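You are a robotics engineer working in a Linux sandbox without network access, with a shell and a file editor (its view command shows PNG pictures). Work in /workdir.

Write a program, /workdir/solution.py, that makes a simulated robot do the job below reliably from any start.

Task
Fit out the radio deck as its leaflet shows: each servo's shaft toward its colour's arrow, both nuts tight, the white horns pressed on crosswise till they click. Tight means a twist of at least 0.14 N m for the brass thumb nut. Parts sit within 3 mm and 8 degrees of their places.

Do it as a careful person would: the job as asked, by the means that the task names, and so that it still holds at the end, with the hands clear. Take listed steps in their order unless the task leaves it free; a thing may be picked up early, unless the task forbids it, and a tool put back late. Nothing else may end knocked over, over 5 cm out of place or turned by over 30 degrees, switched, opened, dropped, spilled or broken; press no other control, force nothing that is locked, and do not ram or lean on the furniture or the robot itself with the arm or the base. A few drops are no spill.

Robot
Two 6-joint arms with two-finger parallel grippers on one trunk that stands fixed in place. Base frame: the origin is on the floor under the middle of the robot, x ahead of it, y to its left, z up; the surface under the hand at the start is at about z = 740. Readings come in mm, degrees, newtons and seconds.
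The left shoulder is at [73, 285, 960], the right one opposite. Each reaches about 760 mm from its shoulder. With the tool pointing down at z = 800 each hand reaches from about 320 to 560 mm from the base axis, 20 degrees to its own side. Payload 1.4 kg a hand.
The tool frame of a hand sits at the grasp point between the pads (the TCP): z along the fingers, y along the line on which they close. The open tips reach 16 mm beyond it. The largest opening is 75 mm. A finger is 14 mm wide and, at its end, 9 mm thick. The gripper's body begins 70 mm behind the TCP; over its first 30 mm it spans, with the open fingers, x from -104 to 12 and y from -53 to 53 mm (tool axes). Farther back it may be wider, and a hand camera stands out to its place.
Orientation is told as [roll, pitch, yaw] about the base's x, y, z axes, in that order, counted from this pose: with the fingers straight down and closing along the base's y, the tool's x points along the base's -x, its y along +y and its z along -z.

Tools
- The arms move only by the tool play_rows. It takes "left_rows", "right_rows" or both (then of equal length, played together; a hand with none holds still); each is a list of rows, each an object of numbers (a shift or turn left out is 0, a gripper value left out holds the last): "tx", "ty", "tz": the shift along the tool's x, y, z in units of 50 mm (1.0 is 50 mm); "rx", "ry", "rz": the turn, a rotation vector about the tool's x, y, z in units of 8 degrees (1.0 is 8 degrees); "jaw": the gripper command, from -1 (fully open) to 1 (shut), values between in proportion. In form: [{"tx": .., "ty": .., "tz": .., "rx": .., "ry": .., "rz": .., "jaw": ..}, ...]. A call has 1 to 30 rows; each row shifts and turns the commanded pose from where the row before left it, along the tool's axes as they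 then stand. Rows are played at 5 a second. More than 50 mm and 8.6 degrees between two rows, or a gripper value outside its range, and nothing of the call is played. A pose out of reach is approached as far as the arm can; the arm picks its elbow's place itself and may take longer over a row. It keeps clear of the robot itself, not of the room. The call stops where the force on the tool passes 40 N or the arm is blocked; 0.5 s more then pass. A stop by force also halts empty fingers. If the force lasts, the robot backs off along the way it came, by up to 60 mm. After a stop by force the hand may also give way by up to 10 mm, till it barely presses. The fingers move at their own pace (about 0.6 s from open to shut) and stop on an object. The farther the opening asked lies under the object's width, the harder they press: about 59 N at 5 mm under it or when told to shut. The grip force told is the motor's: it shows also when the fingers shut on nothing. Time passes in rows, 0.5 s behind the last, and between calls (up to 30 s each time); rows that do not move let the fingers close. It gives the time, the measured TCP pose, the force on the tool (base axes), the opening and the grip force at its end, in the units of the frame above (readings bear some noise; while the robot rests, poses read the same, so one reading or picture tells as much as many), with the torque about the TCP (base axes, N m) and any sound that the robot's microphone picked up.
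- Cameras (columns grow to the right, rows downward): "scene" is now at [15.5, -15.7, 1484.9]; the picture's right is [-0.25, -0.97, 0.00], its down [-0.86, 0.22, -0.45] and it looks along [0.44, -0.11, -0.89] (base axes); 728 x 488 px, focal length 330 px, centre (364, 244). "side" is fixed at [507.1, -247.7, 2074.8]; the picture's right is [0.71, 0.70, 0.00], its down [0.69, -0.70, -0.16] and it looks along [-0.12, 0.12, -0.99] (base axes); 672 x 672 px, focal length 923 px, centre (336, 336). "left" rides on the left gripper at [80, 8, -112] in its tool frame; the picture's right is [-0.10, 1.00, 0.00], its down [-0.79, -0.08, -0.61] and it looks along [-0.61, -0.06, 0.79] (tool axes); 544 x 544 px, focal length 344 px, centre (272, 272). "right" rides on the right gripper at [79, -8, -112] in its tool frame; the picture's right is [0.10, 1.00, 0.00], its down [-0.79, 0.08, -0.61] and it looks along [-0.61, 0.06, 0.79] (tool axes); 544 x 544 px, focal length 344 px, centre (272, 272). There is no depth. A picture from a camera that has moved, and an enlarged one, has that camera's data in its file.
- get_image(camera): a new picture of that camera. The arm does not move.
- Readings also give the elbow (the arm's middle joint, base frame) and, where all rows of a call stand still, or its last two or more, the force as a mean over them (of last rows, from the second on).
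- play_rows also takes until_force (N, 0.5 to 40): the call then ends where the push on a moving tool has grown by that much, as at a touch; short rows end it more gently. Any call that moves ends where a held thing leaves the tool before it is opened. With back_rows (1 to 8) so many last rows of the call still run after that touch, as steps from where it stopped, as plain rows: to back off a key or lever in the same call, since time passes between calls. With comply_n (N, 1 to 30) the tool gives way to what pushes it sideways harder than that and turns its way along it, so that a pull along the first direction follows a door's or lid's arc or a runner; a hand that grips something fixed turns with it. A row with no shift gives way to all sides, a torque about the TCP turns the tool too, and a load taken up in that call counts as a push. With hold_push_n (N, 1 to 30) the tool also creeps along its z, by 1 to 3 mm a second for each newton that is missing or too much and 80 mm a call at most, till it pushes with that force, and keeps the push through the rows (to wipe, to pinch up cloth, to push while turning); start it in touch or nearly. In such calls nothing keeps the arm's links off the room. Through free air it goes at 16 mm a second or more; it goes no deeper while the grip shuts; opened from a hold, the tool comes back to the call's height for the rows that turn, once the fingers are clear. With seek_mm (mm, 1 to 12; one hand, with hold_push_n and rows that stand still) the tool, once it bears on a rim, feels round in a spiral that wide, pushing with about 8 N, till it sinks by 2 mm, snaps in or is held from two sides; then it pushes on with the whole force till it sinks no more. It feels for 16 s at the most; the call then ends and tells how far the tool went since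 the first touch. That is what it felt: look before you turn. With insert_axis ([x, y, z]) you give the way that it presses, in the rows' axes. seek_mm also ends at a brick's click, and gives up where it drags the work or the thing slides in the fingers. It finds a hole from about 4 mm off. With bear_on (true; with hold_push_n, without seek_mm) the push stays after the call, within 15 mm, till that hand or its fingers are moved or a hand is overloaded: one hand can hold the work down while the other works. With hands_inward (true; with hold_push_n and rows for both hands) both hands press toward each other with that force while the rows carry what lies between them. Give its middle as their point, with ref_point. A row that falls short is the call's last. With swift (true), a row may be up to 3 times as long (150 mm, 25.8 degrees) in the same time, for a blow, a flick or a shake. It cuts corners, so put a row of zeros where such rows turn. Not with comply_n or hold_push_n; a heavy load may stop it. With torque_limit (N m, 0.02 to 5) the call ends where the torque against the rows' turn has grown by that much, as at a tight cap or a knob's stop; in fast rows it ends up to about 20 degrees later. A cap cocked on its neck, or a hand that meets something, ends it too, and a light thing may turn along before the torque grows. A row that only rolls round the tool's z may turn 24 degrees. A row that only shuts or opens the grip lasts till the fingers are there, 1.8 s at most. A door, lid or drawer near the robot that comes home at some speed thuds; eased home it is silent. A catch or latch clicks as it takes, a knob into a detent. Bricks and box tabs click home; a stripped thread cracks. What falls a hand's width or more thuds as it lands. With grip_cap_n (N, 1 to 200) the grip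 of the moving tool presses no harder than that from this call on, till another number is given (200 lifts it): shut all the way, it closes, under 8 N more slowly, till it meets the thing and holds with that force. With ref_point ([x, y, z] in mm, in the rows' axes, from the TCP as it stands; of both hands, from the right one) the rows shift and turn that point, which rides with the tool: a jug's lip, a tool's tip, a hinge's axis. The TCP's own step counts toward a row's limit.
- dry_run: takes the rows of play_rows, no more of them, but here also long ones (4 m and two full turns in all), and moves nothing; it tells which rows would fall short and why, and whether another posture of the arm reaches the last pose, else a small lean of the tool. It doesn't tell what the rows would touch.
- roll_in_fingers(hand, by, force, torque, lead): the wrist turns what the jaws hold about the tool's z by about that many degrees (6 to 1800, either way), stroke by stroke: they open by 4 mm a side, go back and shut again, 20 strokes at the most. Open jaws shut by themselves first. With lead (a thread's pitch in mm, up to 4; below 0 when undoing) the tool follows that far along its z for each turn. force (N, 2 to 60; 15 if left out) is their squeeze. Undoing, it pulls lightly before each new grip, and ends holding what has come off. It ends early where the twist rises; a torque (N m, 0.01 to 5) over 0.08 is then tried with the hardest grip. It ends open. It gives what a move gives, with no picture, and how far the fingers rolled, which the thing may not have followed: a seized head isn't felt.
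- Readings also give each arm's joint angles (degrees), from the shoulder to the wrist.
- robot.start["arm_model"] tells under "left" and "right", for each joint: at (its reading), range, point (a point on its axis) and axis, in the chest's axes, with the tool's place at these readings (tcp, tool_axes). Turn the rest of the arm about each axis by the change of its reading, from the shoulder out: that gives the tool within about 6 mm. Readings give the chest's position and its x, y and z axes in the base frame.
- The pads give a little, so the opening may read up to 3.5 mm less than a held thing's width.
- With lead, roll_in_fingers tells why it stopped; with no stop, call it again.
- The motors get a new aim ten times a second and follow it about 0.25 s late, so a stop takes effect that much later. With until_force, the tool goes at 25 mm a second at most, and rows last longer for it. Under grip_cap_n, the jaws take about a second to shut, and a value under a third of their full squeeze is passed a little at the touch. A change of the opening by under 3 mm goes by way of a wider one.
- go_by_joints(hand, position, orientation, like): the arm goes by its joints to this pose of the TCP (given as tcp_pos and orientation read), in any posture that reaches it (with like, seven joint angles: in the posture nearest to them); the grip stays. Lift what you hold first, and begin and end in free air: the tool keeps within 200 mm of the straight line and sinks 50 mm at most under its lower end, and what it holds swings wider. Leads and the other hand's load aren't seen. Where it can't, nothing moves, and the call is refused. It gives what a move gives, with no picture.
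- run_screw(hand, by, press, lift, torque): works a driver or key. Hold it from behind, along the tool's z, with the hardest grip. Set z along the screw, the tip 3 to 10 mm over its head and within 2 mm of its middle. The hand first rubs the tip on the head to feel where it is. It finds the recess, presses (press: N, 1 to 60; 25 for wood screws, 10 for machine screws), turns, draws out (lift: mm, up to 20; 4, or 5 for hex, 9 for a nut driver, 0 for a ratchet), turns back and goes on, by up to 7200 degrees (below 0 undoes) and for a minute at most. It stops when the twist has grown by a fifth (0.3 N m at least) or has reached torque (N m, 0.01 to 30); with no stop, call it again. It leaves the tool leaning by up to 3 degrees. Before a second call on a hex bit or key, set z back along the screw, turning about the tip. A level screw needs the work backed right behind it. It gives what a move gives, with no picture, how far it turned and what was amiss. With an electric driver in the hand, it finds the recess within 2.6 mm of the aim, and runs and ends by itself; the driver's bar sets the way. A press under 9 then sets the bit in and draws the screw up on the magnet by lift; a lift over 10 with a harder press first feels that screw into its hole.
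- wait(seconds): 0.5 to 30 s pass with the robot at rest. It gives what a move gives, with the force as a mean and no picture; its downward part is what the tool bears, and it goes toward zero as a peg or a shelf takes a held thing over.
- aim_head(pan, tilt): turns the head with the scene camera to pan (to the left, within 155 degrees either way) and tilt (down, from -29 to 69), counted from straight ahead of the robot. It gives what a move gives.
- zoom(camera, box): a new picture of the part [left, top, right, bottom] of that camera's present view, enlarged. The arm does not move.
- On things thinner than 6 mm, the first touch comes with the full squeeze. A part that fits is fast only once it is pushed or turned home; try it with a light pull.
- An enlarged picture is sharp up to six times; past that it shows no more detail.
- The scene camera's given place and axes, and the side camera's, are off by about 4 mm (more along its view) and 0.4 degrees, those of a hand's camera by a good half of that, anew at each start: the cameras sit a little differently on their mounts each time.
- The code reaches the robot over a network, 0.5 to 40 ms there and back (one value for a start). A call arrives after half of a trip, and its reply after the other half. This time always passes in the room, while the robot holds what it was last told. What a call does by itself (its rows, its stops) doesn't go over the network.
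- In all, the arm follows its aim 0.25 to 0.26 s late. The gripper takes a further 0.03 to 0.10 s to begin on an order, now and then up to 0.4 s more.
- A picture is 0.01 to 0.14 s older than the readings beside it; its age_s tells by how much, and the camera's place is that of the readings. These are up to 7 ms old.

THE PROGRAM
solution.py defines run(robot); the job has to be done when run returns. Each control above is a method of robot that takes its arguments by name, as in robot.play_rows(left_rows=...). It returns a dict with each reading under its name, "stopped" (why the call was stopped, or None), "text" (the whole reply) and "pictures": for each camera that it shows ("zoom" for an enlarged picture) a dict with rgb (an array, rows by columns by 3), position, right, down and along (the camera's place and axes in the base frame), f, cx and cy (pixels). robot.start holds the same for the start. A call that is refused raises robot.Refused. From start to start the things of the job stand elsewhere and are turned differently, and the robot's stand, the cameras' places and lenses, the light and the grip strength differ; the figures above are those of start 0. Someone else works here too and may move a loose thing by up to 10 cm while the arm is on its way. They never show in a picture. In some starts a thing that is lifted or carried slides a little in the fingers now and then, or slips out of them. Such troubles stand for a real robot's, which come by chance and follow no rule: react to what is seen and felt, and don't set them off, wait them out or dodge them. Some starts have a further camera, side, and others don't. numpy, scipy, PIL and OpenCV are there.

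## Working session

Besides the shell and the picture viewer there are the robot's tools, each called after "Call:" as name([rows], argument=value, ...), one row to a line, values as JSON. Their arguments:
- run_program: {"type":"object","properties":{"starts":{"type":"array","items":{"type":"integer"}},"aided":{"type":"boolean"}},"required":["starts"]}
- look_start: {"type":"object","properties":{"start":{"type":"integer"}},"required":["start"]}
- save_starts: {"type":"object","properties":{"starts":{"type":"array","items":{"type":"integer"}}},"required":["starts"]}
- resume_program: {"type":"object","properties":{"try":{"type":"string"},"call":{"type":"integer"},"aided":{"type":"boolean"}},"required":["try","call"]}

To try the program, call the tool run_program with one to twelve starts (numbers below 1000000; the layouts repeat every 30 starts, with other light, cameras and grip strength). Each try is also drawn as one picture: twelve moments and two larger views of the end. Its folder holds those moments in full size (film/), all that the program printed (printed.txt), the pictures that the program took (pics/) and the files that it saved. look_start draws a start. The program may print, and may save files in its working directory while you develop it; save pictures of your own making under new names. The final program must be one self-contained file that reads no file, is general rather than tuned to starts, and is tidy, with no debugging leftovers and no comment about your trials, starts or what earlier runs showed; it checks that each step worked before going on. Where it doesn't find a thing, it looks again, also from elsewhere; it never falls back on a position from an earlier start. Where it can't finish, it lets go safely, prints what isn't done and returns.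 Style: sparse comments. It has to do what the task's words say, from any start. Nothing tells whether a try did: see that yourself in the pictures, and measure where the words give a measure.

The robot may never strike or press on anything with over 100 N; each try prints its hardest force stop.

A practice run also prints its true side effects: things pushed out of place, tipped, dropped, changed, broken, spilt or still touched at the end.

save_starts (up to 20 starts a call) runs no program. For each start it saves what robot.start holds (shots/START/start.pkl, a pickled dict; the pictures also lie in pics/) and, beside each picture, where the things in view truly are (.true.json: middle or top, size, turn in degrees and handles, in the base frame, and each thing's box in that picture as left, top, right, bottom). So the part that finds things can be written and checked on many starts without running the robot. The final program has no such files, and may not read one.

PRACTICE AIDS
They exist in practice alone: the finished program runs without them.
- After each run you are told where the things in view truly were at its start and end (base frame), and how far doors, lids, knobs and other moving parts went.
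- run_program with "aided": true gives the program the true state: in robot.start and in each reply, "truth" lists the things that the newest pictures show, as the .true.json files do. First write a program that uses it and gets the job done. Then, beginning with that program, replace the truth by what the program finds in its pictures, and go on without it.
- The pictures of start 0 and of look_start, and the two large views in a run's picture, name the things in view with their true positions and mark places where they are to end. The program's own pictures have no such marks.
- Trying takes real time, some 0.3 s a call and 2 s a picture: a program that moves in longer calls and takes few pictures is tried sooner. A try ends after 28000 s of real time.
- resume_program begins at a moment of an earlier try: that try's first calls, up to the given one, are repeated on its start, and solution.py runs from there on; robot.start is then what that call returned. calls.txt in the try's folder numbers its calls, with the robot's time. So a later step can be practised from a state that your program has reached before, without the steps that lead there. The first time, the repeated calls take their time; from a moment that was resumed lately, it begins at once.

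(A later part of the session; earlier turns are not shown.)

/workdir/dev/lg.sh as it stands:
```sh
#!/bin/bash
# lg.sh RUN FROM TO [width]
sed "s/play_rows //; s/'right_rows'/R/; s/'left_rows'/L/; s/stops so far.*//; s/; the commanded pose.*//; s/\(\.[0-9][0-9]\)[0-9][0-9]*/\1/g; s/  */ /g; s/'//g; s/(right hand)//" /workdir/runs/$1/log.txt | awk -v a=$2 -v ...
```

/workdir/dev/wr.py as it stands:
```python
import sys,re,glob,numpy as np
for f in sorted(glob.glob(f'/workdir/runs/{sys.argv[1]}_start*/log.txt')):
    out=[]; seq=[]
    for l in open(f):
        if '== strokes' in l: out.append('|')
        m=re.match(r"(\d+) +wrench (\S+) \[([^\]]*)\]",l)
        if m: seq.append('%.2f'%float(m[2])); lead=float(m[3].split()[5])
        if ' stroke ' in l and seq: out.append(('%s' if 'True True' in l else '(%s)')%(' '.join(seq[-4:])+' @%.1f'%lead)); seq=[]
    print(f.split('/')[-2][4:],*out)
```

Call:
run_program(starts=[150,153,154,156,159,161,165,169,171,173,174,179])

```text
start 150: the program ran to its end; ended at 1364 s after 932 calls; force stops 0; side effects: none; picture: runs/032_start150/film.png
truly, at the start (base frame, mm): plywood deck middle [300.0, -43.0, 781.0], turned 91.0 degrees; red servo middle [420.0, -208.0, 763.0], turned -118.0 degrees; yellow servo middle [465.0, 100.0, 763.0], turned -3.0 degrees; green servo middle [437.0, -119.0, 763.0], turned 1.0 degrees; blue radio battery middle [293.0, -344.0, 752.0], turned 121.0 degrees; grey receiver middle [318.0, -258.0, 752.0], turned -69.0 degrees; black clamp strap middle [495.0, -284.0, 747.0], turned -102.0 degrees; white servo horn middle [484.0, -16.0, 745.0], turned 77.0 degrees; white servo horn middle [542.0, -172.0, 757.0], turned 113.0 degrees; white servo horn middle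 [405.0, -293.0, 745.0], turned -154.0 degrees; brass thumb nut middle [504.0, -370.0, 745.0], turned 162.0 degrees; brass thumb nut middle [433.0, -359.0, 745.0], turned 64.0 degrees; red nose cone middle [350.0, 240.0, 871.0], turned -90.0 degrees; broken black propeller middle [350.0, 250.0, 843.0], turned -90.0 degrees; orange propeller middle [515.0, 230.0, 771.0], turned -90.0 degrees; horn holder middle [540.0, -100.0, 748.0], turned -90.0 degrees
truly, at the end (base frame, mm): plywood deck middle [300.0, -43.0, 781.0], turned 91.0 degrees; red servo middle [301.0, -115.0, 781.0], turned 91.0 degrees; yellow servo middle [301.0, -73.0, 781.0], turned -89.0 degrees; green servo middle [301.0, -31.0, 781.0], turned 91.0 degrees; blue radio battery middle [318.0, 25.0, 796.0], turned 90.0 degrees; grey receiver middle [280.0, 25.0, 796.0], turned -89.0 degrees; black clamp strap middle [300.0, 25.0, 815.0], turned -90.0 degrees; white servo horn middle [291.0, -116.0, 804.0], turned 91.0 degrees; white servo horn middle [311.0, -73.0, 804.0], turned -88.0 degrees; white servo horn middle [291.0, -31.0, 804.0], turned 91.0 degrees; brass thumb nut middle [347.0, 25.0, 819.0], turned 46.0 degrees; brass thumb nut middle [251.0, 24.0, 819.0], turned 171.0 degrees; red nose cone middle [350.0, 240.0, 871.0], turned -90.0 degrees
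t 2787 171 red servo has slipped out of the fingers|807 TROUBLE there is less room at the horn than it seemed|816 fingers do not get down beside the horn|827 fingers do not get down beside the horn|932 The radio deck is fitted out.

start 153: the program ran to its end; ended at 1780 s after 1150 calls; force stops 0; side effects: none; picture: runs/032_start153/film.png
truly, at the start (base frame, mm): plywood deck middle [270.0, -184.0, 781.0], turned -90.0 degrees; red servo middle [429.0, -227.0, 763.0], turned -91.0 degrees; yellow servo middle [279.0, -374.0, 763.0], turned -123.0 degrees; green servo middle [368.0, -11.0, 763.0], turned -108.0 degrees; blue radio battery middle [190.0, -377.0, 752.0], turned 63.0 degrees; grey receiver middle [307.0, -432.0, 752.0], turned 20.0 degrees; black clamp strap middle [429.0, -288.0, 747.0], turned -94.0 degrees; white servo horn middle [492.0, -386.0, 745.0], turned -14.0 degrees; white servo horn middle [493.0, -433.0, 745.0], turned -101.0 degrees; white servo horn middle [395.0, -127.0, 745.0], turned -54.0 degrees; brass thumb nut middle [419.0, -371.0, 745.0], turned 161.0 degrees; brass thumb nut middle [450.0, -426.0, 745.0], turned -62.0 degrees; red nose cone middle [300.0, 190.0, 871.0], turned -90.0 degrees; broken black propeller middle [300.0, 200.0, 843.0], turned -90.0 degrees; orange propeller middle [465.0, 180.0, 771.0], turned -90.0 degrees; propeller holder middle [465.0, 180.0, 759.0], turned -90.0 degrees
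truly, at the end (base frame, mm): plywood deck middle [268.0, -185.0, 781.0], turned -91.0 degrees; red servo middle [269.0, -113.0, 781.0], turned -91.0 degrees; yellow servo middle [269.0, -155.0, 781.0], turned 89.0 degrees; green servo middle [268.0, -196.0, 781.0], turned -91.0 degrees; blue radio battery middle [249.0, -253.0, 796.0], turned 89.0 degrees; grey receiver middle [286.0, -253.0, 796.0], turned -91.0 degrees; black clamp strap middle [267.0, -254.0, 815.0], turned -91.0 degrees; white servo horn middle [492.0, -386.0, 745.0], turned -14.0 degrees; white servo horn middle [493.0, -433.0, 745.0], turned -101.0 degrees; white servo horn middle [395.0, -127.0, 745.0], turned -54.0 degrees; brass thumb nut middle [316.0, -254.0, 819.0], turned -156.0 degrees; brass thumb nut middle [220.0, -252.0, 819.0], turned -168.0 degrees; red nose cone middle [300.0, 190.0, 871.0], turned -90.0 degrees; broken black propeller middle [300.0, 200.0, 843.0], turned -90.0 degrees
t 3319  on the nut by the battery|1131 fingers did not close on the nut by the battery|1145 fingers did not close on the nut by the battery|1145 Stopped: the fingers did not close on the nut by the battery|1150 Not done: nut by the battery, horn on the green servo, horn on the yellow servo, horn on the red servo

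start 154: the program ran to its end; ended at 1321 s after 943 calls; force stops 0; side effects: none; picture: runs/032_start154/film.png
truly, at the start (base frame, mm): plywood deck middle [375.0, -178.0, 781.0], turned 88.0 degrees; red servo middle [583.0, 38.0, 763.0], turned 18.0 degrees; yellow servo middle [377.0, 30.0, 763.0], turned -171.0 degrees; green servo middle [507.0, -187.0, 763.0], turned 31.0 degrees; blue radio battery middle [440.0, -368.0, 752.0], turned 25.0 degrees; grey receiver middle [566.0, -410.0, 752.0], turned 23.0 degrees; black clamp strap middle [555.0, -264.0, 747.0], turned -68.0 degrees; white servo horn middle [498.0, 67.0, 745.0], turned -154.0 degrees; white servo horn middle [556.0, -268.0, 759.0], turned 125.0 degrees; white servo horn middle [578.0, -343.0, 745.0], turned -113.0 degrees; brass thumb nut middle [516.0, -353.0, 745.0], turned -136.0 degrees; brass thumb nut middle [350.0, -346.0, 745.0], turned 71.0 degrees; red nose cone middle [400.0, 240.0, 871.0], turned -90.0 degrees; broken black propeller middle [400.0, 250.0, 843.0], turned -90.0 degrees; horn holder middle [590.0, -100.0, 748.0], turned -90.0 degrees
truly, at the end (base frame, mm): plywood deck middle [375.0, -178.0, 781.0], turned 88.0 degrees; red servo middle [373.0, -251.0, 781.0], turned 88.0 degrees; yellow servo middle [374.0, -208.0, 781.0], turned -92.0 degrees; green servo middle [375.0, -166.0, 781.0], turned 88.0 degrees; blue radio battery middle [396.0, -111.0, 796.0], turned 88.0 degrees; grey receiver middle [358.0, -110.0, 796.0], turned -92.0 degrees; black clamp strap middle [378.0, -109.0, 815.0], turned -92.0 degrees; white servo horn middle [363.0, -250.0, 804.0], turned 89.0 degrees; white servo horn middle [365.0, -165.0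, 804.0], turned 89.0 degrees; white servo horn middle [384.0, -209.0, 804.0], turned -93.0 degrees; brass thumb nut middle [425.0, -112.0, 818.0], turned -135.0 degrees; brass thumb nut middle [329.0, -109.0, 821.0], turned -1.0 degrees
t 2716 243 battery is not where it was|943 The radio deck is fitted out.

start 156: the program ran to its end; ended at 1694 s after 399 calls; force stops 0; side effects: none; picture: runs/032_start156/film.png
truly, at the start (base frame, mm): plywood deck middle [425.0, -170.0, 781.0], turned -90.0 degrees; red servo middle [462.0, 75.0, 763.0], turned -164.0 degrees; yellow servo middle [498.0, -14.0, 763.0], turned 73.0 degrees; green servo middle [613.0, 45.0, 763.0], turned 137.0 degrees; blue radio battery middle [320.0, -188.0, 752.0], turned -76.0 degrees; grey receiver middle [636.0, -392.0, 752.0], turned -140.0 degrees; black clamp strap middle [574.0, -236.0, 747.0], turned -82.0 degrees; white servo horn middle [563.0, -112.0, 745.0], turned 1.0 degrees; white servo horn middle [524.0, -242.0, 751.0], turned 90.0 degrees; white servo horn middle [523.0, -296.0, 745.0], turned -141.0 degrees; brass thumb nut middle [569.0, -394.0, 745.0], turned 29.0 degrees; brass thumb nut middle [453.0, -324.0, 745.0], turned -75.0 degrees; red nose cone middle [450.0, 240.0, 871.0], turned -90.0 degrees; broken black propeller middle [450.0, 250.0, 843.0], turned -90.0 degrees; horn holder middle [640.0, -100.0, 748.0], turned -90.0 degrees; orange propeller middle [615.0, 230.0, 771.0], turned -90.0 degrees
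truly, at the end (base frame, mm): plywood deck middle [425.0, -170.0, 781.0], turned -90.0 degrees; red servo middle [426.0, -99.0, 781.0], turned -90.0 degrees; yellow servo middle [425.0, -140.0, 781.0], turned 90.0 degrees; green servo middle [426.0, -182.0, 781.0], turned -90.0 degrees; blue radio battery middle [320.0, -188.0, 752.0], turned -76.0 degrees; grey receiver middle [666.0, -431.0, 752.0], turned -166.0 degrees; black clamp strap middle [574.0, -236.0, 747.0], turned -82.0 degrees; white servo horn middle [563.0, -112.0, 745.0], turned 1.0 degrees; white servo horn middle [524.0, -242.0, 751.0], turned 90.0 degrees; white servo horn middle [523.0, -296.0, 745.0], turned -141.0 degrees; brass thumb nut middle [569.0, -394.0, 745.0], turned 29.0 degrees; brass thumb nut middle [453.0, -324.0, 745.0], turned -75.0 degrees; horn holder middle [640.0, -100.0, 748.0], turned -90.0 degrees; radio deck leaflet middle [784.0, -170.0, 873.0], turned -90.0 degrees
Stopped: CUT OFF
t 4302 267 fingers did not close on the receiver|283 fingers did not close on the receiver|288 TROUBLE there is less room at the receiver than it seemed|290 receiver cannot be reached|399 Stopped: CUT OFF

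start 159: the program ran to its end; ended at 1200 s after 727 calls; force stops 0; side effects: none; picture: runs/032_start159/film.png
truly, at the start (base frame, mm): plywood deck middle [278.0, -178.0, 781.0], turned 80.0 degrees; red servo middle [417.0, -194.0, 763.0], turned -99.0 degrees; yellow servo middle [410.0, -103.0, 763.0], turned 7.0 degrees; green servo middle [406.0, -42.0, 763.0], turned 105.0 degrees; blue radio battery middle [496.0, -390.0, 752.0], turned -53.0 degrees; grey receiver middle [347.0, -350.0, 752.0], turned 5.0 degrees; black clamp strap middle [445.0, -310.0, 747.0], turned -87.0 degrees; white servo horn middle [420.0, -275.0, 745.0], turned 25.0 degrees; white servo horn middle [412.0, -374.0, 745.0], turned -20.0 degrees; white servo horn middle [497.0, -234.0, 757.0], turned 11.0 degrees; brass thumb nut middle [410.0, -421.0, 745.0], turned -117.0 degrees; brass thumb nut middle [281.0, -402.0, 745.0], turned -43.0 degrees; red nose cone middle [300.0, 190.0, 871.0], turned -90.0 degrees; broken black propeller middle [300.0, 200.0, 843.0], turned -90.0 degrees; horn holder middle [490.0, -150.0, 748.0], turned -90.0 degrees; orange propeller middle [465.0, 180.0, 771.0], turned -90.0 degrees
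truly, at the end (base frame, mm): plywood deck middle [278.0, -178.0, 781.0], turned 80.0 degrees; red servo middle [265.0, -249.0, 781.0], turned 80.0 degrees; yellow servo middle [273.0, -208.0, 781.0], turned -100.0 degrees; green servo middle [280.0, -166.0, 781.0], turned 80.0 degrees; blue radio battery middle [308.0, -115.0, 796.0], turned -101.0 degrees; grey receiver middle [272.0, -107.0, 796.0], turned -100.0 degrees; black clamp strap middle [290.0, -110.0, 815.0], turned -100.0 degrees; white servo horn middle [256.0, -247.0, 804.0], turned -100.0 degrees; white servo horn middle [270.0, -164.0, 804.0], turned -99.0 degrees; white servo horn middle [283.0, -210.0, 804.0], turned -100.0 degrees; brass thumb nut middle [337.0, -120.0, 819.0], turned 148.0 degrees; brass thumb nut middle [243.0, -103.0, 819.0], turned 15.0 degrees; red nose cone middle [300.0, 190.0, 871.0], turned -90.0 degrees
t 2508 727 The radio deck is fitted out.

start 161: the program ran to its end; ended at 2173 s after 980 calls; force stops 0; side effects: none; picture: runs/032_start161/film.png
truly, at the start (base frame, mm): plywood deck middle [276.0, -30.0, 781.0], turned -93.0 degrees; red servo middle [403.0, 33.0, 763.0], turned 143.0 degrees; yellow servo middle [377.0, -263.0, 763.0], turned 173.0 degrees; green servo middle [244.0, -364.0, 763.0], turned -145.0 degrees; blue radio battery middle [348.0, -343.0, 752.0], turned -32.0 degrees; grey receiver middle [329.0, -458.0, 752.0], turned -33.0 degrees; black clamp strap middle [235.0, -243.0, 747.0], turned -113.0 degrees; white servo horn middle [322.0, -248.0, 745.0], turned -117.0 degrees; white servo horn middle [483.0, -460.0, 745.0], turned 30.0 degrees; white servo horn middle [475.0, -322.0, 745.0],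 turned 97.0 degrees; brass thumb nut middle [390.0, -199.0, 745.0], turned 110.0 degrees; brass thumb nut middle [433.0, -388.0, 745.0], turned 163.0 degrees; red nose cone middle [300.0, 190.0, 871.0], turned -90.0 degrees; broken black propeller middle [300.0, 200.0, 843.0], turned -90.0 degrees; horn holder middle [490.0, -150.0, 748.0], turned -90.0 degrees; orange propeller middle [465.0, 180.0, 771.0], turned -90.0 degrees
truly, at the end (base frame, mm): plywood deck middle [276.0, -30.0, 781.0], turned -94.0 degrees; red servo middle [281.0, 42.0, 781.0], turned -94.0 degrees; yellow servo middle [278.0, 0.0, 781.0], turned 86.0 degrees; green servo middle [276.0, -42.0, 781.0], turned -94.0 degrees; blue radio battery middle [253.0, -96.0, 796.0], turned -94.0 degrees; grey receiver middle [291.0, -99.0, 796.0], turned 87.0 degrees; black clamp strap middle [271.0, -99.0, 815.0], turned -94.0 degrees; white servo horn middle [286.0, -42.0, 804.0], turned -94.0 degrees; white servo horn middle [488.0, -482.0, 745.0], turned 84.0 degrees; white servo horn middle [268.0, 0.0, 804.0], turned 85.0 degrees; brass thumb nut middle [320.0, -101.0, 819.0], turned -5.0 degrees; brass thumb nut middle [224.0, -95.0, 819.0], turned 58.0 degrees; horn holder middle [490.0, -150.0, 748.0], turned -90.0 degrees; red nose cone middle [300.0, 190.0, 871.0], turned -90.0 degrees; broken black propeller middle [300.0, 200.0, 843.0], turned -90.0 degrees; orange propeller middle [465.0, 180.0, 771.0], turned -90.0 degrees
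Stopped: CUT OFF
t 4329 827 fingers did not close on the horn|834 horn is not where it was|883 fingers did not close on the horn|890 TROUBLE there is less room at the horn than it seemed|905 fingers did not close on the horn|910 horn is not where it was|980 Stopped: CUT OFF

start 165: the program ran to its end; ended at 1360 s after 861 calls; force stops 0; side effects: none; picture: runs/032_start165/film.png
truly, at the start (base frame, mm): plywood deck middle [307.0, -152.0, 781.0], turned -98.0 degrees; red servo middle [431.0, -153.0, 763.0], turned -94.0 degrees; yellow servo middle [452.0, -51.0, 763.0], turned -90.0 degrees; green servo middle [437.0, -99.0, 763.0], turned -88.0 degrees; blue radio battery middle [321.0, -313.0, 752.0], turned -33.0 degrees; grey receiver middle [242.0, -366.0, 752.0], turned 94.0 degrees; black clamp strap middle [459.0, -319.0, 747.0], turned -29.0 degrees; white servo horn middle [530.0, 48.0, 745.0], turned 78.0 degrees; white servo horn middle [448.0, 17.0, 745.0], turned 3.0 degrees; white servo horn middle [344.0, 96.0, 745.0], turned 162.0 degrees; brass thumb nut middle [474.0, -407.0, 745.0], turned 92.0 degrees; brass thumb nut middle [525.0, -424.0, 745.0], turned 165.0 degrees; red nose cone middle [350.0, 240.0, 871.0], turned -90.0 degrees; broken black propeller middle [350.0, 250.0, 843.0], turned -90.0 degrees; horn holder middle [540.0, -100.0, 748.0], turned -90.0 degrees; orange propeller middle [515.0, 230.0, 771.0], turned -90.0 degrees
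truly, at the end (base frame, mm): plywood deck middle [307.0, -152.0, 781.0], turned -98.0 degrees; red servo middle [317.0, -81.0, 781.0], turned -98.0 degrees; yellow servo middle [312.0, -121.0, 781.0], turned 82.0 degrees; green servo middle [306.0, -164.0, 781.0], turned -98.0 degrees; blue radio battery middle [280.0, -216.0, 796.0], turned 82.0 degrees; grey receiver middle [317.0, -221.0, 796.0], turned 82.0 degrees; black clamp strap middle [299.0, -219.0, 815.0], turned -98.0 degrees; white servo horn middle [327.0, -82.0, 804.0], turned 81.0 degrees; white servo horn middle [316.0, -165.0, 804.0], turned -98.0 degrees; white servo horn middle [302.0, -120.0, 804.0], turned 83.0 degrees; brass thumb nut middle [346.0, -225.0, 819.0], turned 71.0 degrees; brass thumb nut middle [251.0, -213.0, 819.0], turned 1.0 degrees; red nose cone middle [350.0, 240.0, 871.0], turned -90.0 degrees
t 2749 861 The radio deck is fitted out.

start 169: the program ran to its end; ended at 1777 s after 1044 calls; force stops 0; side effects: none; picture: runs/032_start169/film.png
truly, at the start (base frame, mm): plywood deck middle [310.0, -126.0, 781.0], turned -80.0 degrees; red servo middle [373.0, -330.0, 763.0], turned -137.0 degrees; yellow servo middle [355.0, 46.0, 763.0], turned 48.0 degrees; green servo middle [452.0, -119.0, 763.0], turned 44.0 degrees; blue radio battery middle [271.0, -355.0, 752.0], turned -120.0 degrees; grey receiver middle [510.0, -362.0, 752.0], turned -130.0 degrees; black clamp strap middle [446.0, -221.0, 747.0], turned -5.0 degrees; white servo horn middle [440.0, 15.0, 745.0], turned 139.0 degrees; white servo horn middle [459.0, -43.0, 745.0], turned 66.0 degrees; white servo horn middle [511.0, -280.0, 745.0], turned 138.0 degrees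; brass thumb nut middle [392.0, -406.0, 745.0], turned 99.0 degrees; brass thumb nut middle [254.0, -422.0, 745.0], turned 130.0 degrees; red nose cone middle [350.0, 240.0, 871.0], turned -90.0 degrees; broken black propeller middle [350.0, 250.0, 843.0], turned -90.0 degrees; horn holder middle [540.0, -100.0, 748.0], turned -90.0 degrees; orange propeller middle [515.0, 230.0, 771.0], turned -90.0 degrees
truly, at the end (base frame, mm): plywood deck middle [310.0, -126.0, 781.0], turned -80.0 degrees; red servo middle [297.0, -55.0, 781.0], turned -79.0 degrees; yellow servo middle [305.0, -97.0, 781.0], turned 100.0 degrees; green servo middle [312.0, -138.0, 781.0], turned -80.0 degrees; blue radio battery middle [303.0, -197.0, 796.0], turned 100.0 degrees; grey receiver middle [341.0, -190.0, 796.0], turned -80.0 degrees; black clamp strap middle [322.0, -194.0, 815.0], turned -80.0 degrees; white servo horn middle [296.0, -99.0, 804.0], turned 101.0 degrees; white servo horn middle [322.0, -136.0, 804.0], turned 100.0 degrees; white servo horn middle [307.0, -53.0, 804.0], turned -80.0 degrees; brass thumb nut middle [370.0, -184.0, 819.0], turned -101.0 degrees; brass thumb nut middle [275.0, -202.0, 819.0], turned -82.0 degrees; red nose cone middle [350.0, 240.0, 871.0], turned -90.0 degrees
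t 3635 153 receiver is not where it was|756 right arm was stopped on its way|926 right arm was stopped on its way|995 fingers did not close on the horn|1001 horn is not where it was|1044 The radio deck is fitted out.

start 171: the program ran to its end; ended at 1176 s after 612 calls; force stops 0; side effects: none; picture: runs/032_start171/film.png
truly, at the start (base frame, mm): plywood deck middle [334.0, -245.0, 781.0], turned -89.0 degrees; red servo middle [484.0, -257.0, 763.0], turned -2.0 degrees; yellow servo middle [343.0, -3.0, 763.0], turned -64.0 degrees; green servo middle [418.0, 105.0, 763.0], turned -87.0 degrees; blue radio battery middle [432.0, -409.0, 752.0], turned 7.0 degrees; grey receiver middle [356.0, -438.0, 752.0], turned -33.0 degrees; black clamp strap middle [462.0, -158.0, 747.0], turned 37.0 degrees; white servo horn middle [257.0, -87.0, 745.0], turned 6.0 degrees; white servo horn middle [470.0, -21.0, 745.0], turned -80.0 degrees; white servo horn middle [450.0, -318.0, 745.0], turned 119.0 degrees; brass thumb nut middle [283.0, -463.0, 745.0], turned 101.0 degrees; brass thumb nut middle [553.0, -309.0, 745.0], turned -14.0 degrees; red nose cone middle [350.0, 190.0, 871.0], turned -90.0 degrees; broken black propeller middle [350.0, 200.0, 843.0], turned -90.0 degrees; orange propeller middle [515.0, 180.0, 771.0], turned -90.0 degrees; propeller holder middle [515.0, 180.0, 759.0], turned -90.0 degrees
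truly, at the end (base frame, mm): plywood deck middle [334.0, -245.0, 781.0], turned -89.0 degrees; red servo middle [333.0, -173.0, 781.0], turned -89.0 degrees; yellow servo middle [334.0, -216.0, 781.0], turned 91.0 degrees; green servo middle [335.0, -258.0, 781.0], turned -89.0 degrees; blue radio battery middle [317.0, -313.0, 796.0], turned -89.0 degrees; grey receiver middle [355.0, -314.0, 796.0], turned -89.0 degrees; black clamp strap middle [336.0, -314.0, 815.0], turned -89.0 degrees; white servo horn middle [257.0, -87.0, 745.0], turned 6.0 degrees; white servo horn middle [470.0, -21.0, 745.0], turned -80.0 degrees; white servo horn middle [450.0, -318.0, 745.0], turned 119.0 degrees; brass thumb nut middle [257.0, -488.0, 745.0], turned 170.0 degrees; brass thumb nut middle [384.0, -312.0, 821.0], turned 56.0 degrees; red nose cone middle [350.0, 190.0, 871.0], turned -90.0 degrees
t 2567 ngers did not close on the nut|524 TROUBLE there is less room at the nut than it seemed|526 nut cannot be reached|608 nut cannot be reached|608 Stopped: the nut cannot be reached|612 Not done: nut by the receiver, nut by the battery, horn on the green servo, horn on the yellow servo, horn on the red servo

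start 173: the program ran to its end; ended at 2089 s after 1831 calls; force stops 0; side effects: strap nut is still touched; picture: runs/032_start173/film.png
truly, at the start (base frame, mm): plywood deck middle [245.0, -259.0, 781.0], turned -93.0 degrees; red servo middle [353.0, -93.0, 763.0], turned -169.0 degrees; yellow servo middle [375.0, -386.0, 763.0], turned 168.0 degrees; green servo middle [409.0, -38.0, 763.0], turned -6.0 degrees; blue radio battery middle [200.0, -470.0, 752.0], turned -168.0 degrees; grey receiver middle [424.0, -487.0, 752.0], turned 133.0 degrees; black clamp strap middle [392.0, -281.0, 747.0], turned 101.0 degrees; white servo horn middle [397.0, -213.0, 745.0], turned 70.0 degrees; white servo horn middle [365.0, -468.0, 745.0], turned 100.0 degrees; white servo horn middle [420.0, -342.0, 745.0], turned -66.0 degrees; brass thumb nut middle [442.0, -422.0, 745.0], turned 94.0 degrees; red nose cone middle [300.0, 140.0, 871.0], turned -90.0 degrees; broken black propeller middle [300.0, 150.0, 843.0], turned -90.0 degrees; orange propeller middle [465.0, 130.0, 771.0], turned -90.0 degrees; propeller holder middle [465.0, 130.0, 759.0], turned -90.0 degrees; horn holder middle [490.0, -200.0, 748.0], turned -90.0 degrees
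truly, at the end (base frame, mm): plywood deck middle [244.0, -259.0, 781.0], turned -93.0 degrees; red servo middle [248.0, -187.0, 781.0], turned -92.0 degrees; yellow servo middle [246.0, -229.0, 781.0], turned 88.0 degrees; green servo middle [244.0, -271.0, 781.0], turned -93.0 degrees; blue radio battery middle [222.0, -326.0, 796.0], turned -93.0 degrees; grey receiver middle [260.0, -327.0, 796.0], turned 87.0 degrees; black clamp strap middle [241.0, -327.0, 815.0], turned 88.0 degrees; white servo horn middle [397.0, -213.0, 745.0], turned 70.0 degrees; white servo horn middle [365.0, -468.0, 745.0], turned 100.0 degrees; white servo horn middle [420.0, -342.0, 745.0], turned -66.0 degrees; brass thumb nut middle [193.0, -324.0, 820.0], turned -97.0 degrees; brass thumb nut middle [289.0, -329.0, 819.0], turned 28.0 degrees; horn holder middle [490.0, -200.0, 748.0], turned -90.0 degrees; radio deck leaflet middle [634.0, -270.0, 873.0], turned -90.0 degrees
Stopped: CUT OFF
t 4308 1791 deck is not where it was|1831 Stopped: CUT OFF

start 174: the program ran to its end; ended at 1436 s after 874 calls; force stops 0; side effects: none; picture: runs/032_start174/film.png
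truly, at the start (base frame, mm): plywood deck middle [303.0, -168.0, 781.0], turned -80.0 degrees; red servo middle [364.0, 17.0, 763.0], turned 90.0 degrees; yellow servo middle [497.0, 34.0, 763.0], turned 84.0 degrees; green servo middle [440.0, -171.0, 763.0], turned 75.0 degrees; blue radio battery middle [363.0, -353.0, 752.0], turned -110.0 degrees; grey receiver middle [498.0, -341.0, 752.0], turned -72.0 degrees; black clamp strap middle [511.0, -233.0, 747.0], turned -78.0 degrees; white servo horn middle [437.0, -337.0, 745.0], turned 137.0 degrees; white servo horn middle [420.0, -261.0, 745.0], turned -88.0 degrees; white servo horn middle [545.0, -229.0, 751.0], turned 58.0 degrees; brass thumb nut middle [346.0, -408.0, 745.0], turned -178.0 degrees; brass thumb nut middle [249.0, -321.0, 745.0], turned 35.0 degrees; red nose cone middle [350.0, 240.0, 871.0], turned -90.0 degrees; broken black propeller middle [350.0, 250.0, 843.0], turned -90.0 degrees; horn holder middle [540.0, -100.0, 748.0], turned -90.0 degrees; orange propeller middle [515.0, 230.0, 771.0], turned -90.0 degrees
truly, at the end (base frame, mm): plywood deck middle [303.0, -168.0, 781.0], turned -80.0 degrees; red servo middle [291.0, -96.0, 781.0], turned -80.0 degrees; yellow servo middle [298.0, -138.0, 781.0], turned 100.0 degrees; green servo middle [306.0, -180.0, 781.0], turned -80.0 degrees; blue radio battery middle [297.0, -237.0, 796.0], turned -80.0 degrees; grey receiver middle [335.0, -231.0, 796.0], turned -79.0 degrees; black clamp strap middle [316.0, -235.0, 815.0], turned -80.0 degrees; white servo horn middle [316.0, -178.0, 804.0], turned 101.0 degrees; white servo horn middle [289.0, -140.0, 804.0], turned -80.0 degrees; white servo horn middle [301.0, -95.0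, 804.0], turned -80.0 degrees; brass thumb nut middle [269.0, -243.0, 819.0], turned 55.0 degrees; brass thumb nut middle [363.0, -226.0, 819.0], turned -178.0 degrees; red nose cone middle [350.0, 240.0, 871.0], turned -90.0 degrees
t 3055 109 TROUBLE there is less room at the yellow servo than it seemed|874 The radio deck is fitted out.

start 179: the program ran to its end; ended at 2218 s after 1617 calls; force stops 0; side effects: none; picture: runs/032_start179/film.png
truly, at the start (base frame, mm): plywood deck middle [259.0, -176.0, 781.0], turned -93.0 degrees; red servo middle [427.0, -7.0, 763.0], turned 168.0 degrees; yellow servo middle [347.0, 34.0, 763.0], turned -131.0 degrees; green servo middle [425.0, -350.0, 763.0], turned 66.0 degrees; blue radio battery middle [273.0, -371.0, 752.0], turned 5.0 degrees; grey receiver middle [344.0, -354.0, 752.0], turned 39.0 degrees; black clamp strap middle [445.0, -252.0, 747.0], turned -108.0 degrees; white servo horn middle [500.0, 36.0, 745.0], turned -28.0 degrees; white servo horn middle [496.0, -239.0, 745.0], turned -37.0 degrees; white servo horn middle [368.0, -231.0, 745.0], turned -26.0 degrees; brass thumb nut middle [226.0, -326.0, 745.0], turned 173.0 degrees; brass thumb nut middle [381.0, -143.0, 745.0], turned 132.0 degrees; red nose cone middle [300.0, 240.0, 871.0], turned -90.0 degrees; broken black propeller middle [300.0, 250.0, 843.0], turned -90.0 degrees; horn holder middle [490.0, -100.0, 748.0], turned -90.0 degrees; orange propeller middle [465.0, 230.0, 771.0], turned -90.0 degrees
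truly, at the end (base frame, mm): plywood deck middle [261.0, -177.0, 781.0], turned -92.0 degrees; red servo middle [263.0, -105.0, 781.0], turned -92.0 degrees; yellow servo middle [262.0, -147.0, 781.0], turned 88.0 degrees; green servo middle [261.0, -190.0, 781.0], turned -92.0 degrees; blue radio battery middle [240.0, -245.0, 796.0], turned -92.0 degrees; grey receiver middle [277.0, -246.0, 796.0], turned -92.0 degrees; black clamp strap middle [258.0, -246.0, 815.0], turned -92.0 degrees; white servo horn middle [252.0, -147.0, 804.0], turned 87.0 degrees; white servo horn middle [413.0, -166.0, 746.0], turned -179.0 degrees; white servo horn middle [271.0, -190.0, 804.0], turned -91.0 degrees; brass thumb nut middle [210.0, -244.0, 819.0], turned -22.0 degrees; brass thumb nut middle [306.0, -247.0, 819.0], turned -93.0 degrees; horn holder middle [490.0, -100.0, 748.0], turned -90.0 degrees; radio deck leaflet middle [634.0, -170.0, 873.0], turned -90.0 degrees; orange propeller middle [465.0, 230.0, 771.0], turned -90.0 degrees; red nose cone middle [300.0, 240.0, 871.0], turned -90.0 degrees
Stopped: CUT OFF
t 4307 1580 right arm was stopped on its way|1617 Stopped: CUT OFF
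```

```bash
cd /workdir; python dev/wr.py 032 | cut -c1-330; cat dev/ev.sh; cat dev/nuts.py
```

```text
start150 | | (0.20 0.25 0.00 0.00 @1.0) 0.23 0.24 0.34 0.37 @2.6 | 0.25 0.31 0.58 @3.0 | 0.18 0.19 0.31 0.35 @2.9
start153 | | | | | | | | | | | | | | 0.30 0.29 0.35 0.37 @3.5 | (0.15 0.26 0.31 0.19 @1.9) 0.36 0.46 @3.2 | | | | | | | | | | | | | | | | | |
start154 | | 0.22 0.12 0.35 0.35 @1.9 | (0.17 0.09 0.01 0.06 @0.6) (0.19 0.23 0.24 0.22 @2.2) 0.18 0.23 0.24 0.44 @2.8 | 0.24 0.28 0.32 0.33 @2.3
start156
start159 | | 0.18 0.26 0.46 @2.6 | 0.09 0.25 0.36 0.35 @2.8 | 0.12 0.21 0.36 0.33 @3.2
start161 | | 0.27 0.22 0.32 0.34 @3.2 | 0.38 0.18 0.26 0.39 @2.0 | 0.15 0.21 0.33 0.44 @3.5
start165 | | 0.19 0.21 0.42 0.43 @2.5 | 0.26 0.43 @2.7 | 0.10 0.15 0.29 0.37 @2.6
start169 | | 0.30 0.31 0.31 0.45 @2.3 | 0.30 0.23 0.35 0.30 @2.1 | 0.11 0.20 0.32 0.39 @2.7
start171 |
start173 | | (0.02 0.03 0.06 0.02 @0.4) (0.04 0.03 0.07 0.07 @0.5) (0.05 0.09 0.02 0.08 @0.5) (0.02 0.02 0.06 0.03 @0.8) (0.02 0.06 0.05 0.06 @0.7) (0.01 0.04 0.05 0.08 @0.8) (0.03 0.06 0.04 0.07 @0.5) (0.01 0.05 0.09 0.08 @0.8) (0.02 0.08 0.07 0.08 @0.2) (0.05 0.04 0.04 0.06 @0.7) (0.09 0.05 0.05 0.03 @0.8) (0.03 0.05 -0.01 0.0
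start174 | | 0.24 0.23 0.30 0.42 @2.3 | 0.08 0.16 0.21 0.45 @2.6 | -0.02 0.17 0.31 0.44 @2.5
start179 | | (0.16 0.20 0.22 0.26 @2.1) 0.24 0.23 0.28 0.49 @2.7 | (0.09 0.09 0.10 0.06 @1.2) (0.24 0.29 0.27 0.26 @2.2) 0.22 0.29 0.28 0.49 @3.1 | 0.19 0.26 0.35 0.50 @3.2
#!/bin/bash
# ev.sh RUN FROM [N]: plans and troubles
grep "== \|TROUBLE" /workdir/runs/$1/log.txt | sed 's/np.float64//; s/\(\.[0-9]\)[0-9][0-9]*/\1/g; s/  */ /g' | awk -v a=$2 '$1>=a' | cut -c1-170 | head -${3:-40}
import sys,re
for run in sys.argv[1:]:
    out=[]
    for l in open(f'/workdir/runs/{run}/log.txt'):
        c=l.split()[0]
        if 'fitted nut' in l: out.append('%s:%s'%(c,re.findall(r'-?[\d.]+',l[l.index('['):])[2]))
        elif '== strokes' in l: out.append('\n  ['+' '.join(l.split()[3:5])+']')
        elif l.split()[1:2]==['stroke'] and 'row' in l: out.append('(%s row %s %s)'%('careful' if l.split()[2]=='True' else 'fast',re.search(r'row (\d+)',l)[1],'T' if 'torque' in l else l.split(':')[-1][:30].strip()))
        elif 'TROUBLE' in l and 'nut' in l: out.append('!'+l[l.index('TROUBLE')+12:].strip()[:30])
    print(run,' '.join(out))
```

```bash
cd /workdir; dev/ev.sh 032_start153 300 60 | cut -c1-170; python dev/nuts.py 032_start153 032_start154 032_start173 | cut -c1-900
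```

```text
312 == plan nut 0.0 ('right', 21.4, 0, (35.4)) [ 419.3 -369.9 740. -0. -0. -7.8]
341 == strokes right 32 180.0
426 == plan nut 0.1 ('right', 21.4, 0, (35.4)) [ 452.9 -424.4 740. 0. -0. -8. ]
459 == strokes right 29 169.9
566 TROUBLE the fingers did not close on the nut by the battery
571 == strokes right 29 169.9
627 TROUBLE the fingers did not close on the nut by the battery
633 == strokes right 29 169.9
641 TROUBLE the fingers did not close on the nut by the battery
647 == strokes right 29 169.9
655 TROUBLE the fingers did not close on the nut by the battery
661 == strokes right 29 169.9
669 TROUBLE the fingers did not close on the nut by the battery
675 == strokes right 29 169.9
683 TROUBLE the fingers did not close on the nut by the battery
689 == strokes right 29 169.9
697 TROUBLE the fingers did not close on the nut by the battery
703 == strokes right 29 169.9
711 TROUBLE the fingers did not close on the nut by the battery
717 == strokes right 29 169.9
725 TROUBLE the fingers did not close on the nut by the battery
731 == strokes right 29 169.9
739 TROUBLE the fingers did not close on the nut by the battery
745 == strokes right 29 169.9
753 TROUBLE the fingers did not close on the nut by the battery
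759 == strokes right 29 169.9
767 TROUBLE the fingers did not close on the nut by the battery
773 == strokes right 29 169.9
814 == strokes right 32 180.0
897 == strokes right 29 169.9
905 TROUBLE the fingers did not close on the nut by the battery
911 == strokes right 29 169.9
919 TROUBLE the fingers did not close on the nut by the battery
925 == strokes right 29 169.9
933 TROUBLE the fingers did not close on the nut by the battery
939 == strokes right 29 169.9
947 TROUBLE the fingers did not close on the nut by the battery
953 == strokes right 29 169.9
961 TROUBLE the fingers did not close on the nut by the battery
967 == strokes right 29 169.9
976 TROUBLE the fingers did not close on the nut by the battery
982 == strokes right 29 169.9
990 TROUBLE the fingers did not close on the nut by the battery
996 == strokes right 29 169.9
1004 TROUBLE the fingers did not close on the nut by the battery
1010 == strokes right 29 169.9
1018 TROUBLE the fingers did not close on the nut by the battery
1024 == strokes right 29 169.9
1032 TROUBLE the fingers did not close on the nut by the battery
1038 == strokes right 29 169.9
1047 TROUBLE the fingers did not close on the nut by the battery
1053 == strokes right 29 169.9
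1061 TROUBLE the fingers did not close on the nut by the battery
1067 == strokes right 29 169.9
1075 TROUBLE the fingers did not close on the nut by the battery
1081 == strokes right 29 169.9
1089 TROUBLE the fingers did not close on the nut by the battery
1095 == strokes right 29 169.9
1103 TROUBLE the fingers did not close on the nut by the battery
1109 == strokes right 29 169.9
032_start153 
  [right 32] 346:3.8 357:3.2 370:2.9 384:2.5 397:1.7 411:1.2 424:1.1 
  [right 29] 462:3.8 476:2.8 490:2.3 504:1.8 518:1.4 532:0.8 546:0.3 562:-7.8 !fingers did not close on the n 571:0.8 
  [right 29] 574:0.1 590:-0.3 606:-1.4 622:-1.9 !fingers did not close on the n 633:-0.9 
  [right 29] 636:-2. !fingers did not close on the n 647:-1.1 
  [right 29] 650:-2. !fingers did not close on the n 661:-0.8 
  [right 29] 664:-1.8 !fingers did not close on the n 675:-1. 
  [right 29] 678:-1.5 !fingers did not close on the n 689:-0.9 
  [right 29] 692:-1.5 !fingers did not close on the n 703:-0.9 
  [right 29] 706:-1.9 !fingers did not close on the n 717:-1.1 
  [right 29] 720:-1.7 !fingers did not close on the n 731:-0.9 
  [right 29] 734:-2. !fingers did not close on the n 745:-1.1 
  [right 29] 748:-1.7 !fingers did not close on the n 759:-1. 
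  [right 29] 762:-1.7 !fingers did not close on the n 773:-0.9 
  [right 29] 776:-1.8 (careful row 22 T) 790:-2.2 
  [right 32] 817:0.7 828:0.1 844:-0.2 (careful row 28 T) 856:-0.8 (careful row 3 T) 886:-1.1 
  [right 29] 900:-2.2 !fingers did not close on the n 911:-1. 
  [right 29] 914:-2.1 !fingers did not close on the n 925:-1.1 
  [right 29] 928:-1.6 !fingers did not close on the n 939:-1. 
  [right 29] 942:-1.7 !fingers did not close on the n 953:-0.9 
  [right 29] 956:-2.2 !fingers did not close on the n 967:-0.9 
  [right 29] 971:-2.2 !fingers did not close on the n 982:-0.9 
  [right 29] 985:-2. !fingers did not close on the n 996:-1. 
  [right 29] 999:-1.8 !fingers did not close on the n 1010:-1.1 
  [right 29] 1013:-2.2 !fingers did not close on the n 1024:-1.1 
  [right 29] 1027:-1.9 !fingers did not close on the n 1038:-1.1 
  [right 29] 1042:-2.1 !fingers did not close on the n 1053:-0.8 
  [right 29] 1056:-2. !fingers did not close on the n 1067:-1.1 
  [right 29] 1070:-2.3 !fingers did not close on the n 1081:-1.3 
  [right 29] 1084:-1.8 !fingers did not close on the n 1095:-1. 
  [right 29] 1098:-2.2 !fingers did not close on the n 1109:-1. 
  [right 29] 1112:-2.2 !fingers did not close on the n 1123:-1.3 
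  [right 29] 1126:-1.4 !fingers did not close on the n 1137:-0.9 
  [right 29] 1140:-2.3 !fingers did not close on the n
032_start154 
  [right 32] 420:3.6 433:2.7 447:2.4 461:1.6 475:1.2 
  [right 32] 511:4.9 523:3.8 535:3.1 549:2.7 563:2.4 575:1.6 588:1.4 602:0.5 619:0.1 635:-0.4 649:-1. (careful row 27 T) 661:-1. 
  [right 32] 682:1.3 (fast row 14 T) 694:0.8 (careful row 11 T) 719:1. (careful row 8 T) 746:1. 
  [right 32] 764:-0.1
032_start173 
  [right 33] 306:3.6 317:2.9 331:2.3 344:1.6 356:0.9 
  [right 3] 393:3.4 402:3.9 411:3.7 421:3.9 430:3.1 440:3.8 451:4.1 460:3.9 470:3.9 479:3.6 489:3.7 498:3.7 508:3.4 519:3.5 530:3.3 540:3.9 550:3.6 559:4.1 568:3.6 579:3.7 589:3.6 600:3.2 609:3.6 618:3.3 628:3.2 639:3.6 649:3.1 659:3. 668:3. 679:3.1 689:2.9 698:3.1 707:2.9 716:2.8 727:3.2 736:2.9 745:2.3 755:2.4 765:3. 775:2.7 785:2.9 795:1.9 805:2.2 814:2.7 824:2.7 834:1.9 844:2.5 (fast row 3 T) 855:2.7 874:2.7 884:2.7 893:2.5 902:2.7 911:2.5 922:-0. 933:2.5 942:2.3 952:2.5 963:2.6 973:2.5 983:2.1 (fast row 4 T) 994:2.4 1011:2.5 1020:2. 1029:2.1 1039:2.1 1048:2.2 1059:1.1 (fast row 3 T) 1070:2.2 1088:1.9 1097:1.6 1108:0.9 (fast row 3 T) 1120:1.8 1139:1.8 (fast row 3 T) 1149:1.7 1168:1.8 1177:2. 1188:1.8 (fast row 3 T) 1198:2. 1216:1.8 1226:1.5 1235:1.9 1245:1.7 1254:0.3 (careful row 7 T) 1266:2.1 1284:2.3 1294:1.2 1305:1.3 1315:0. 1326:1.2 1336:1.5 1345:1.5 1356:1.6 (fast row 3 T) 1366:
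  [right 33] 1761:0.3 1775:0.2 
  [right 33] 1799:1.6 1810:-0. 1824:0.3 (careful row 11 T)
```

```bash
cd /workdir; dev/lg.sh 032_start153 620 642 150; awk '$1>=600 && $1<=642' runs/032_start153/moves.txt | cut -c1-130
```

```text
622 sight deck 0.86 [ 1.1 -2.5 0.3 0.1 -0.3 -0.3]
622 sight nut 0.97 [-0.3 -0.1 -0.1 0.1 -0.6 -0.1]
622 fitted nut by the battery 0.97 [-0.3 -0.2 -1.9 0.1 -0.6 -0.1]
623 {R: 2} [224.1, -254.2, 842.3] [0.5, 10.7, 106.7] F [0.6, 0.6, 0.3] T [-0.02, 0.02, 0.02] w 33.5 0.0 right hand out of reach, approached as far as 
624 {R: 1} [224.1, -254.2, 842.3] [0.5, 10.7, 106.7] F [0.4, -0.3, 0.8] T [0.01, 0.02, 0.0] w 33.5 0.1 right hand out of reach, approached as far as t
625 {R: 1} [224.1, -254.2, 842.3] [0.5, 10.7, 106.7] F [-0.3, 0.2, -0.6] T [-0.01, -0.02, 0.01] w 33.5 0.1 right hand out of reach, approached as far 
626 {R: 1} [224.1, -254.2, 842.3] [0.5, 10.7, 106.7] F [-0.1, 0.0, 0.6] T [0.0, -0.01, -0.03] w 33.5 0.0 right hand out of reach, approached as far as
627 {R: 1, grip_cap_n: 200} [222.9, -255.0, 842.6] [0.7, 10.7, 106.6] F [0.6, -0.7, 1.0] T [-0.02, 0.03, 0.0] w 0.1 43.4
627 TROUBLE the fingers did not close on the nut by the battery
627 Setback: the fingers did not close on the nut by the battery.
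630 go_by_joints {hand: right, position: [222.66, -255.66, 892.11], orientation: [0.84, 10.81, 106.60], like: [38.8, -13.7, 0.0, 140.2, 58.5, 99.7, -6
633 sight deck 0.89 [ 1.3 -1.7 0.3 -0.5 0. -0.5]
633 sight nut 0.97 [-0.1 0. 1. -0.2 0.3 0. ]
633 fitted nut by the battery 0.97 [-0.1 0. -0.9 -0.2 0.3 0. ]
633 == strokes right 29 169.99
636 sight deck 0.91 [ 1.1 -2.5 -0.5 -0.4 -0.5 -0.3]
636 sight nut 0.95 [-0.2 -0.4 -0. -0.1 -0.5 -0. ]
636 fitted nut by the battery 0.95 [-0.2 -0.4 -2. -0.1 -0.5 -0. ]
637 {R: 5} [223.2, -255.1, 842.0] [1.3, 11.0, 106.4] F [-1.5, -2.6, 1.5] T [-0.05, 0.03, 0.01] w 34.4 0.0 right hand out of reach, approached as far a
638 {R: 1} [223.0, -255.4, 841.8] [1.4, 11.0, 106.4] F [0.0, -0.4, 0.9] T [0.01, 0.03, 0.04] w 34.4 0.0 right hand out of reach, approached as far as 
639 {R: 1} [223.0, -255.4, 841.8] [1.4, 11.0, 106.4] F [-0.2, -0.9, 0.7] T [0.0, 0.01, 0.02] w 34.4 0.1 right hand out of reach, approached as far as 
640 {R: 1} [223.0, -255.4, 841.8] [1.4, 11.0, 106.4] F [1.0, -0.7, 0.4] T [0.02, 0.01, -0.02] w 34.4 0.1 right hand out of reach, approached as far as
641 {R: 1, grip_cap_n: 200} [222.6, -256.6, 842.8] [1.2, 11.9, 106.9] F [0.6, 0.0, 0.5] T [-0.02, 0.04, 0.03] w 0.1 40.8
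641 TROUBLE the fingers did not close on the nut by the battery
641 Setback: the fingers did not close on the nut by the battery.
600 r 1 [ 221.6 -247.9  837.4] aim-read [ 0.3  0.2 -0.1] [-0.1  0.1 -0. ] Fz -0.5 Tz 0.0 w 20.0
601 r 1 [ 222.3 -247.4  838.1] aim-read [-0.4 -0.3 -0.8] [-0.   0.1  0.2] Fz -0.5 Tz -0.01 w 34.9
603 r 33 [ 224.3 -253.9  840.9] aim-read [-2.4  0.9 -0.7] [ 0.6 -0.  -0.5] Fz -0.2 Tz 0.0 w 34.9
604 r 1 [ 224.3 -253.9  840.9] aim-read [-2.4  0.9 -0.7] [ 0.6 -0.  -0.5] Fz 0.9 Tz -0.01 w 34.9
607 r 2 [ 222.1 -253.4  839.8] aim-read [-0.4  0.9 -5.5] [0.7 0.1 0. ] Fz -0.2 Tz 0.03 w 34.9
608 r 1 [ 222.1 -253.4  839.8] aim-read [0. 0. 0.] [0. 0. 0.] Fz -0.5 Tz 0.0 w 34.9
609 r 1 [ 222.1 -253.4  839.8] aim-read [0. 0. 0.] [0. 0. 0.] Fz -0.2 Tz 0.03 w 34.9
610 r 1 [ 222.  -253.3  839.8] aim-read [0. 0. 0.] [0. 0. 0.] Fz 0.3 Tz -0.02 w 34.9
611 r 1 [ 222.  -253.5  839.8] aim-read [0.  0.1 0. ] [-0.2  0.   0. ] Fz 1.7 Tz 0.02 w 19.7
615 r 105 [ 221.7 -246.9  838.3] aim-read [ 0.4 -0.6 -5.4] [-0.4 -0.5  0.5] Fz 9.1 Tz 0.0 w 19.7
616 r 1 [ 221.6 -247.   838.7] aim-read [ 0.1  0.1 -0.4] [0.1 0.  0.2] Fz 1.4 Tz 0.0 w 19.7
617 r 1 [ 221.9 -247.3  838.7] aim-read [-0.2  0.4 -0.4] [0.1 0.  0.1] Fz -0.3 Tz -0.03 w 33.5
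619 r 33 [ 222.3 -253.1  841.3] aim-read [-0.3  0.4 -2.3] [-0.1  0.3  0.1] Fz -2.2 Tz -0.03 w 33.5
620 r 1 [ 222.5 -252.9  841.2] aim-read [-0.5  0.1 -2.2] [-0.2  0.3  0.1] Fz 0.1 Tz -0.02 w 33.5
623 r 2 [ 223.6 -252.1  840.3] aim-read [0. 0. 0.] [0. 0. 0.] Fz 0.3 Tz 0.02 w 33.5
624 r 1 [ 223.6 -252.1  840.3] aim-read [0. 0. 0.] [0. 0. 0.] Fz 0.8 Tz 0.0 w 33.5
625 r 1 [ 223.6 -252.1  840.3] aim-read [0. 0. 0.] [0. 0. 0.] Fz -0.6 Tz 0.01 w 33.5
626 r 1 [ 223.6 -252.1  840.3] aim-read [0. 0. 0.] [0. 0. 0.] Fz 0.6 Tz -0.03 w 33.5
627 r 1 [ 222.4 -252.9  840.6] aim-read [ 1.2  0.8 -0.3] [ 0.2  0.  -0.1] Fz 1.0 Tz 0.0 w 0.1
628 r 1 [ 222.5 -253.3  840.5] aim-read [ 1.1  1.2 -0.2] [ 0.3 -0.1 -0.1] Fz 0.2 Tz 0.01 w 8.1
629 r 4 [ 222.  -255.   888.4] aim-read [0.6 1.7 1.6] [ 0.1 -0.1 -0. ] Fz 0.2 Tz 0.0 w 8.1
631 r 14 [ 219.7 -251.   963.4] aim-read [0.5 0.1 0.8] [ 0.  -0.3  0.2] Fz -0.5 Tz 0.02 w 74.8
632 r 1 [ 219.7 -251.1  963.4] aim-read [0.5 0.2 0.8] [-0.1 -0.4  0.3] Fz -0.2 Tz -0.03 w 74.8
634 r 16 [ 224.6 -251.6  855.4] aim-read [-0.2 -0.9 -3.4] [-0.2  0.4 -0.3] Fz 1.5 Tz -0.03 w 34.4
635 r 1 [ 224.5 -251.7  855.5] aim-read [-0.1 -0.8 -3.5] [-0.1  0.4 -0.3] Fz 1.9 Tz -0.03 w 34.4
637 r 5 [ 222.7 -252.9  839.9] aim-read [0. 0. 0.] [0. 0. 0.] Fz 1.5 Tz 0.01 w 34.4
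638 r 1 [ 222.6 -253.2  839.7] aim-read [0. 0. 0.] [0. 0. 0.] Fz 0.9 Tz 0.04 w 34.4
639 r 1 [ 222.6 -253.2  839.7] aim-read [0. 0. 0.] [0. 0. 0.] Fz 0.7 Tz 0.02 w 34.4
640 r 1 [ 222.6 -253.2  839.7] aim-read [0. 0. 0.] [0. 0. 0.] Fz 0.4 Tz -0.02 w 34.4
641 r 1 [ 222.1 -254.5  840.7] aim-read [ 0.4  1.2 -1. ] [-0.3 -0.9  0.5] Fz 0.5 Tz 0.03 w 0.1
642 r 1 [ 222.3 -254.4  840.2] aim-read [ 0.2  1.1 -0.5] [-0.3 -0.7  0.3] Fz 0.0 Tz 0.02 w 7.8
```

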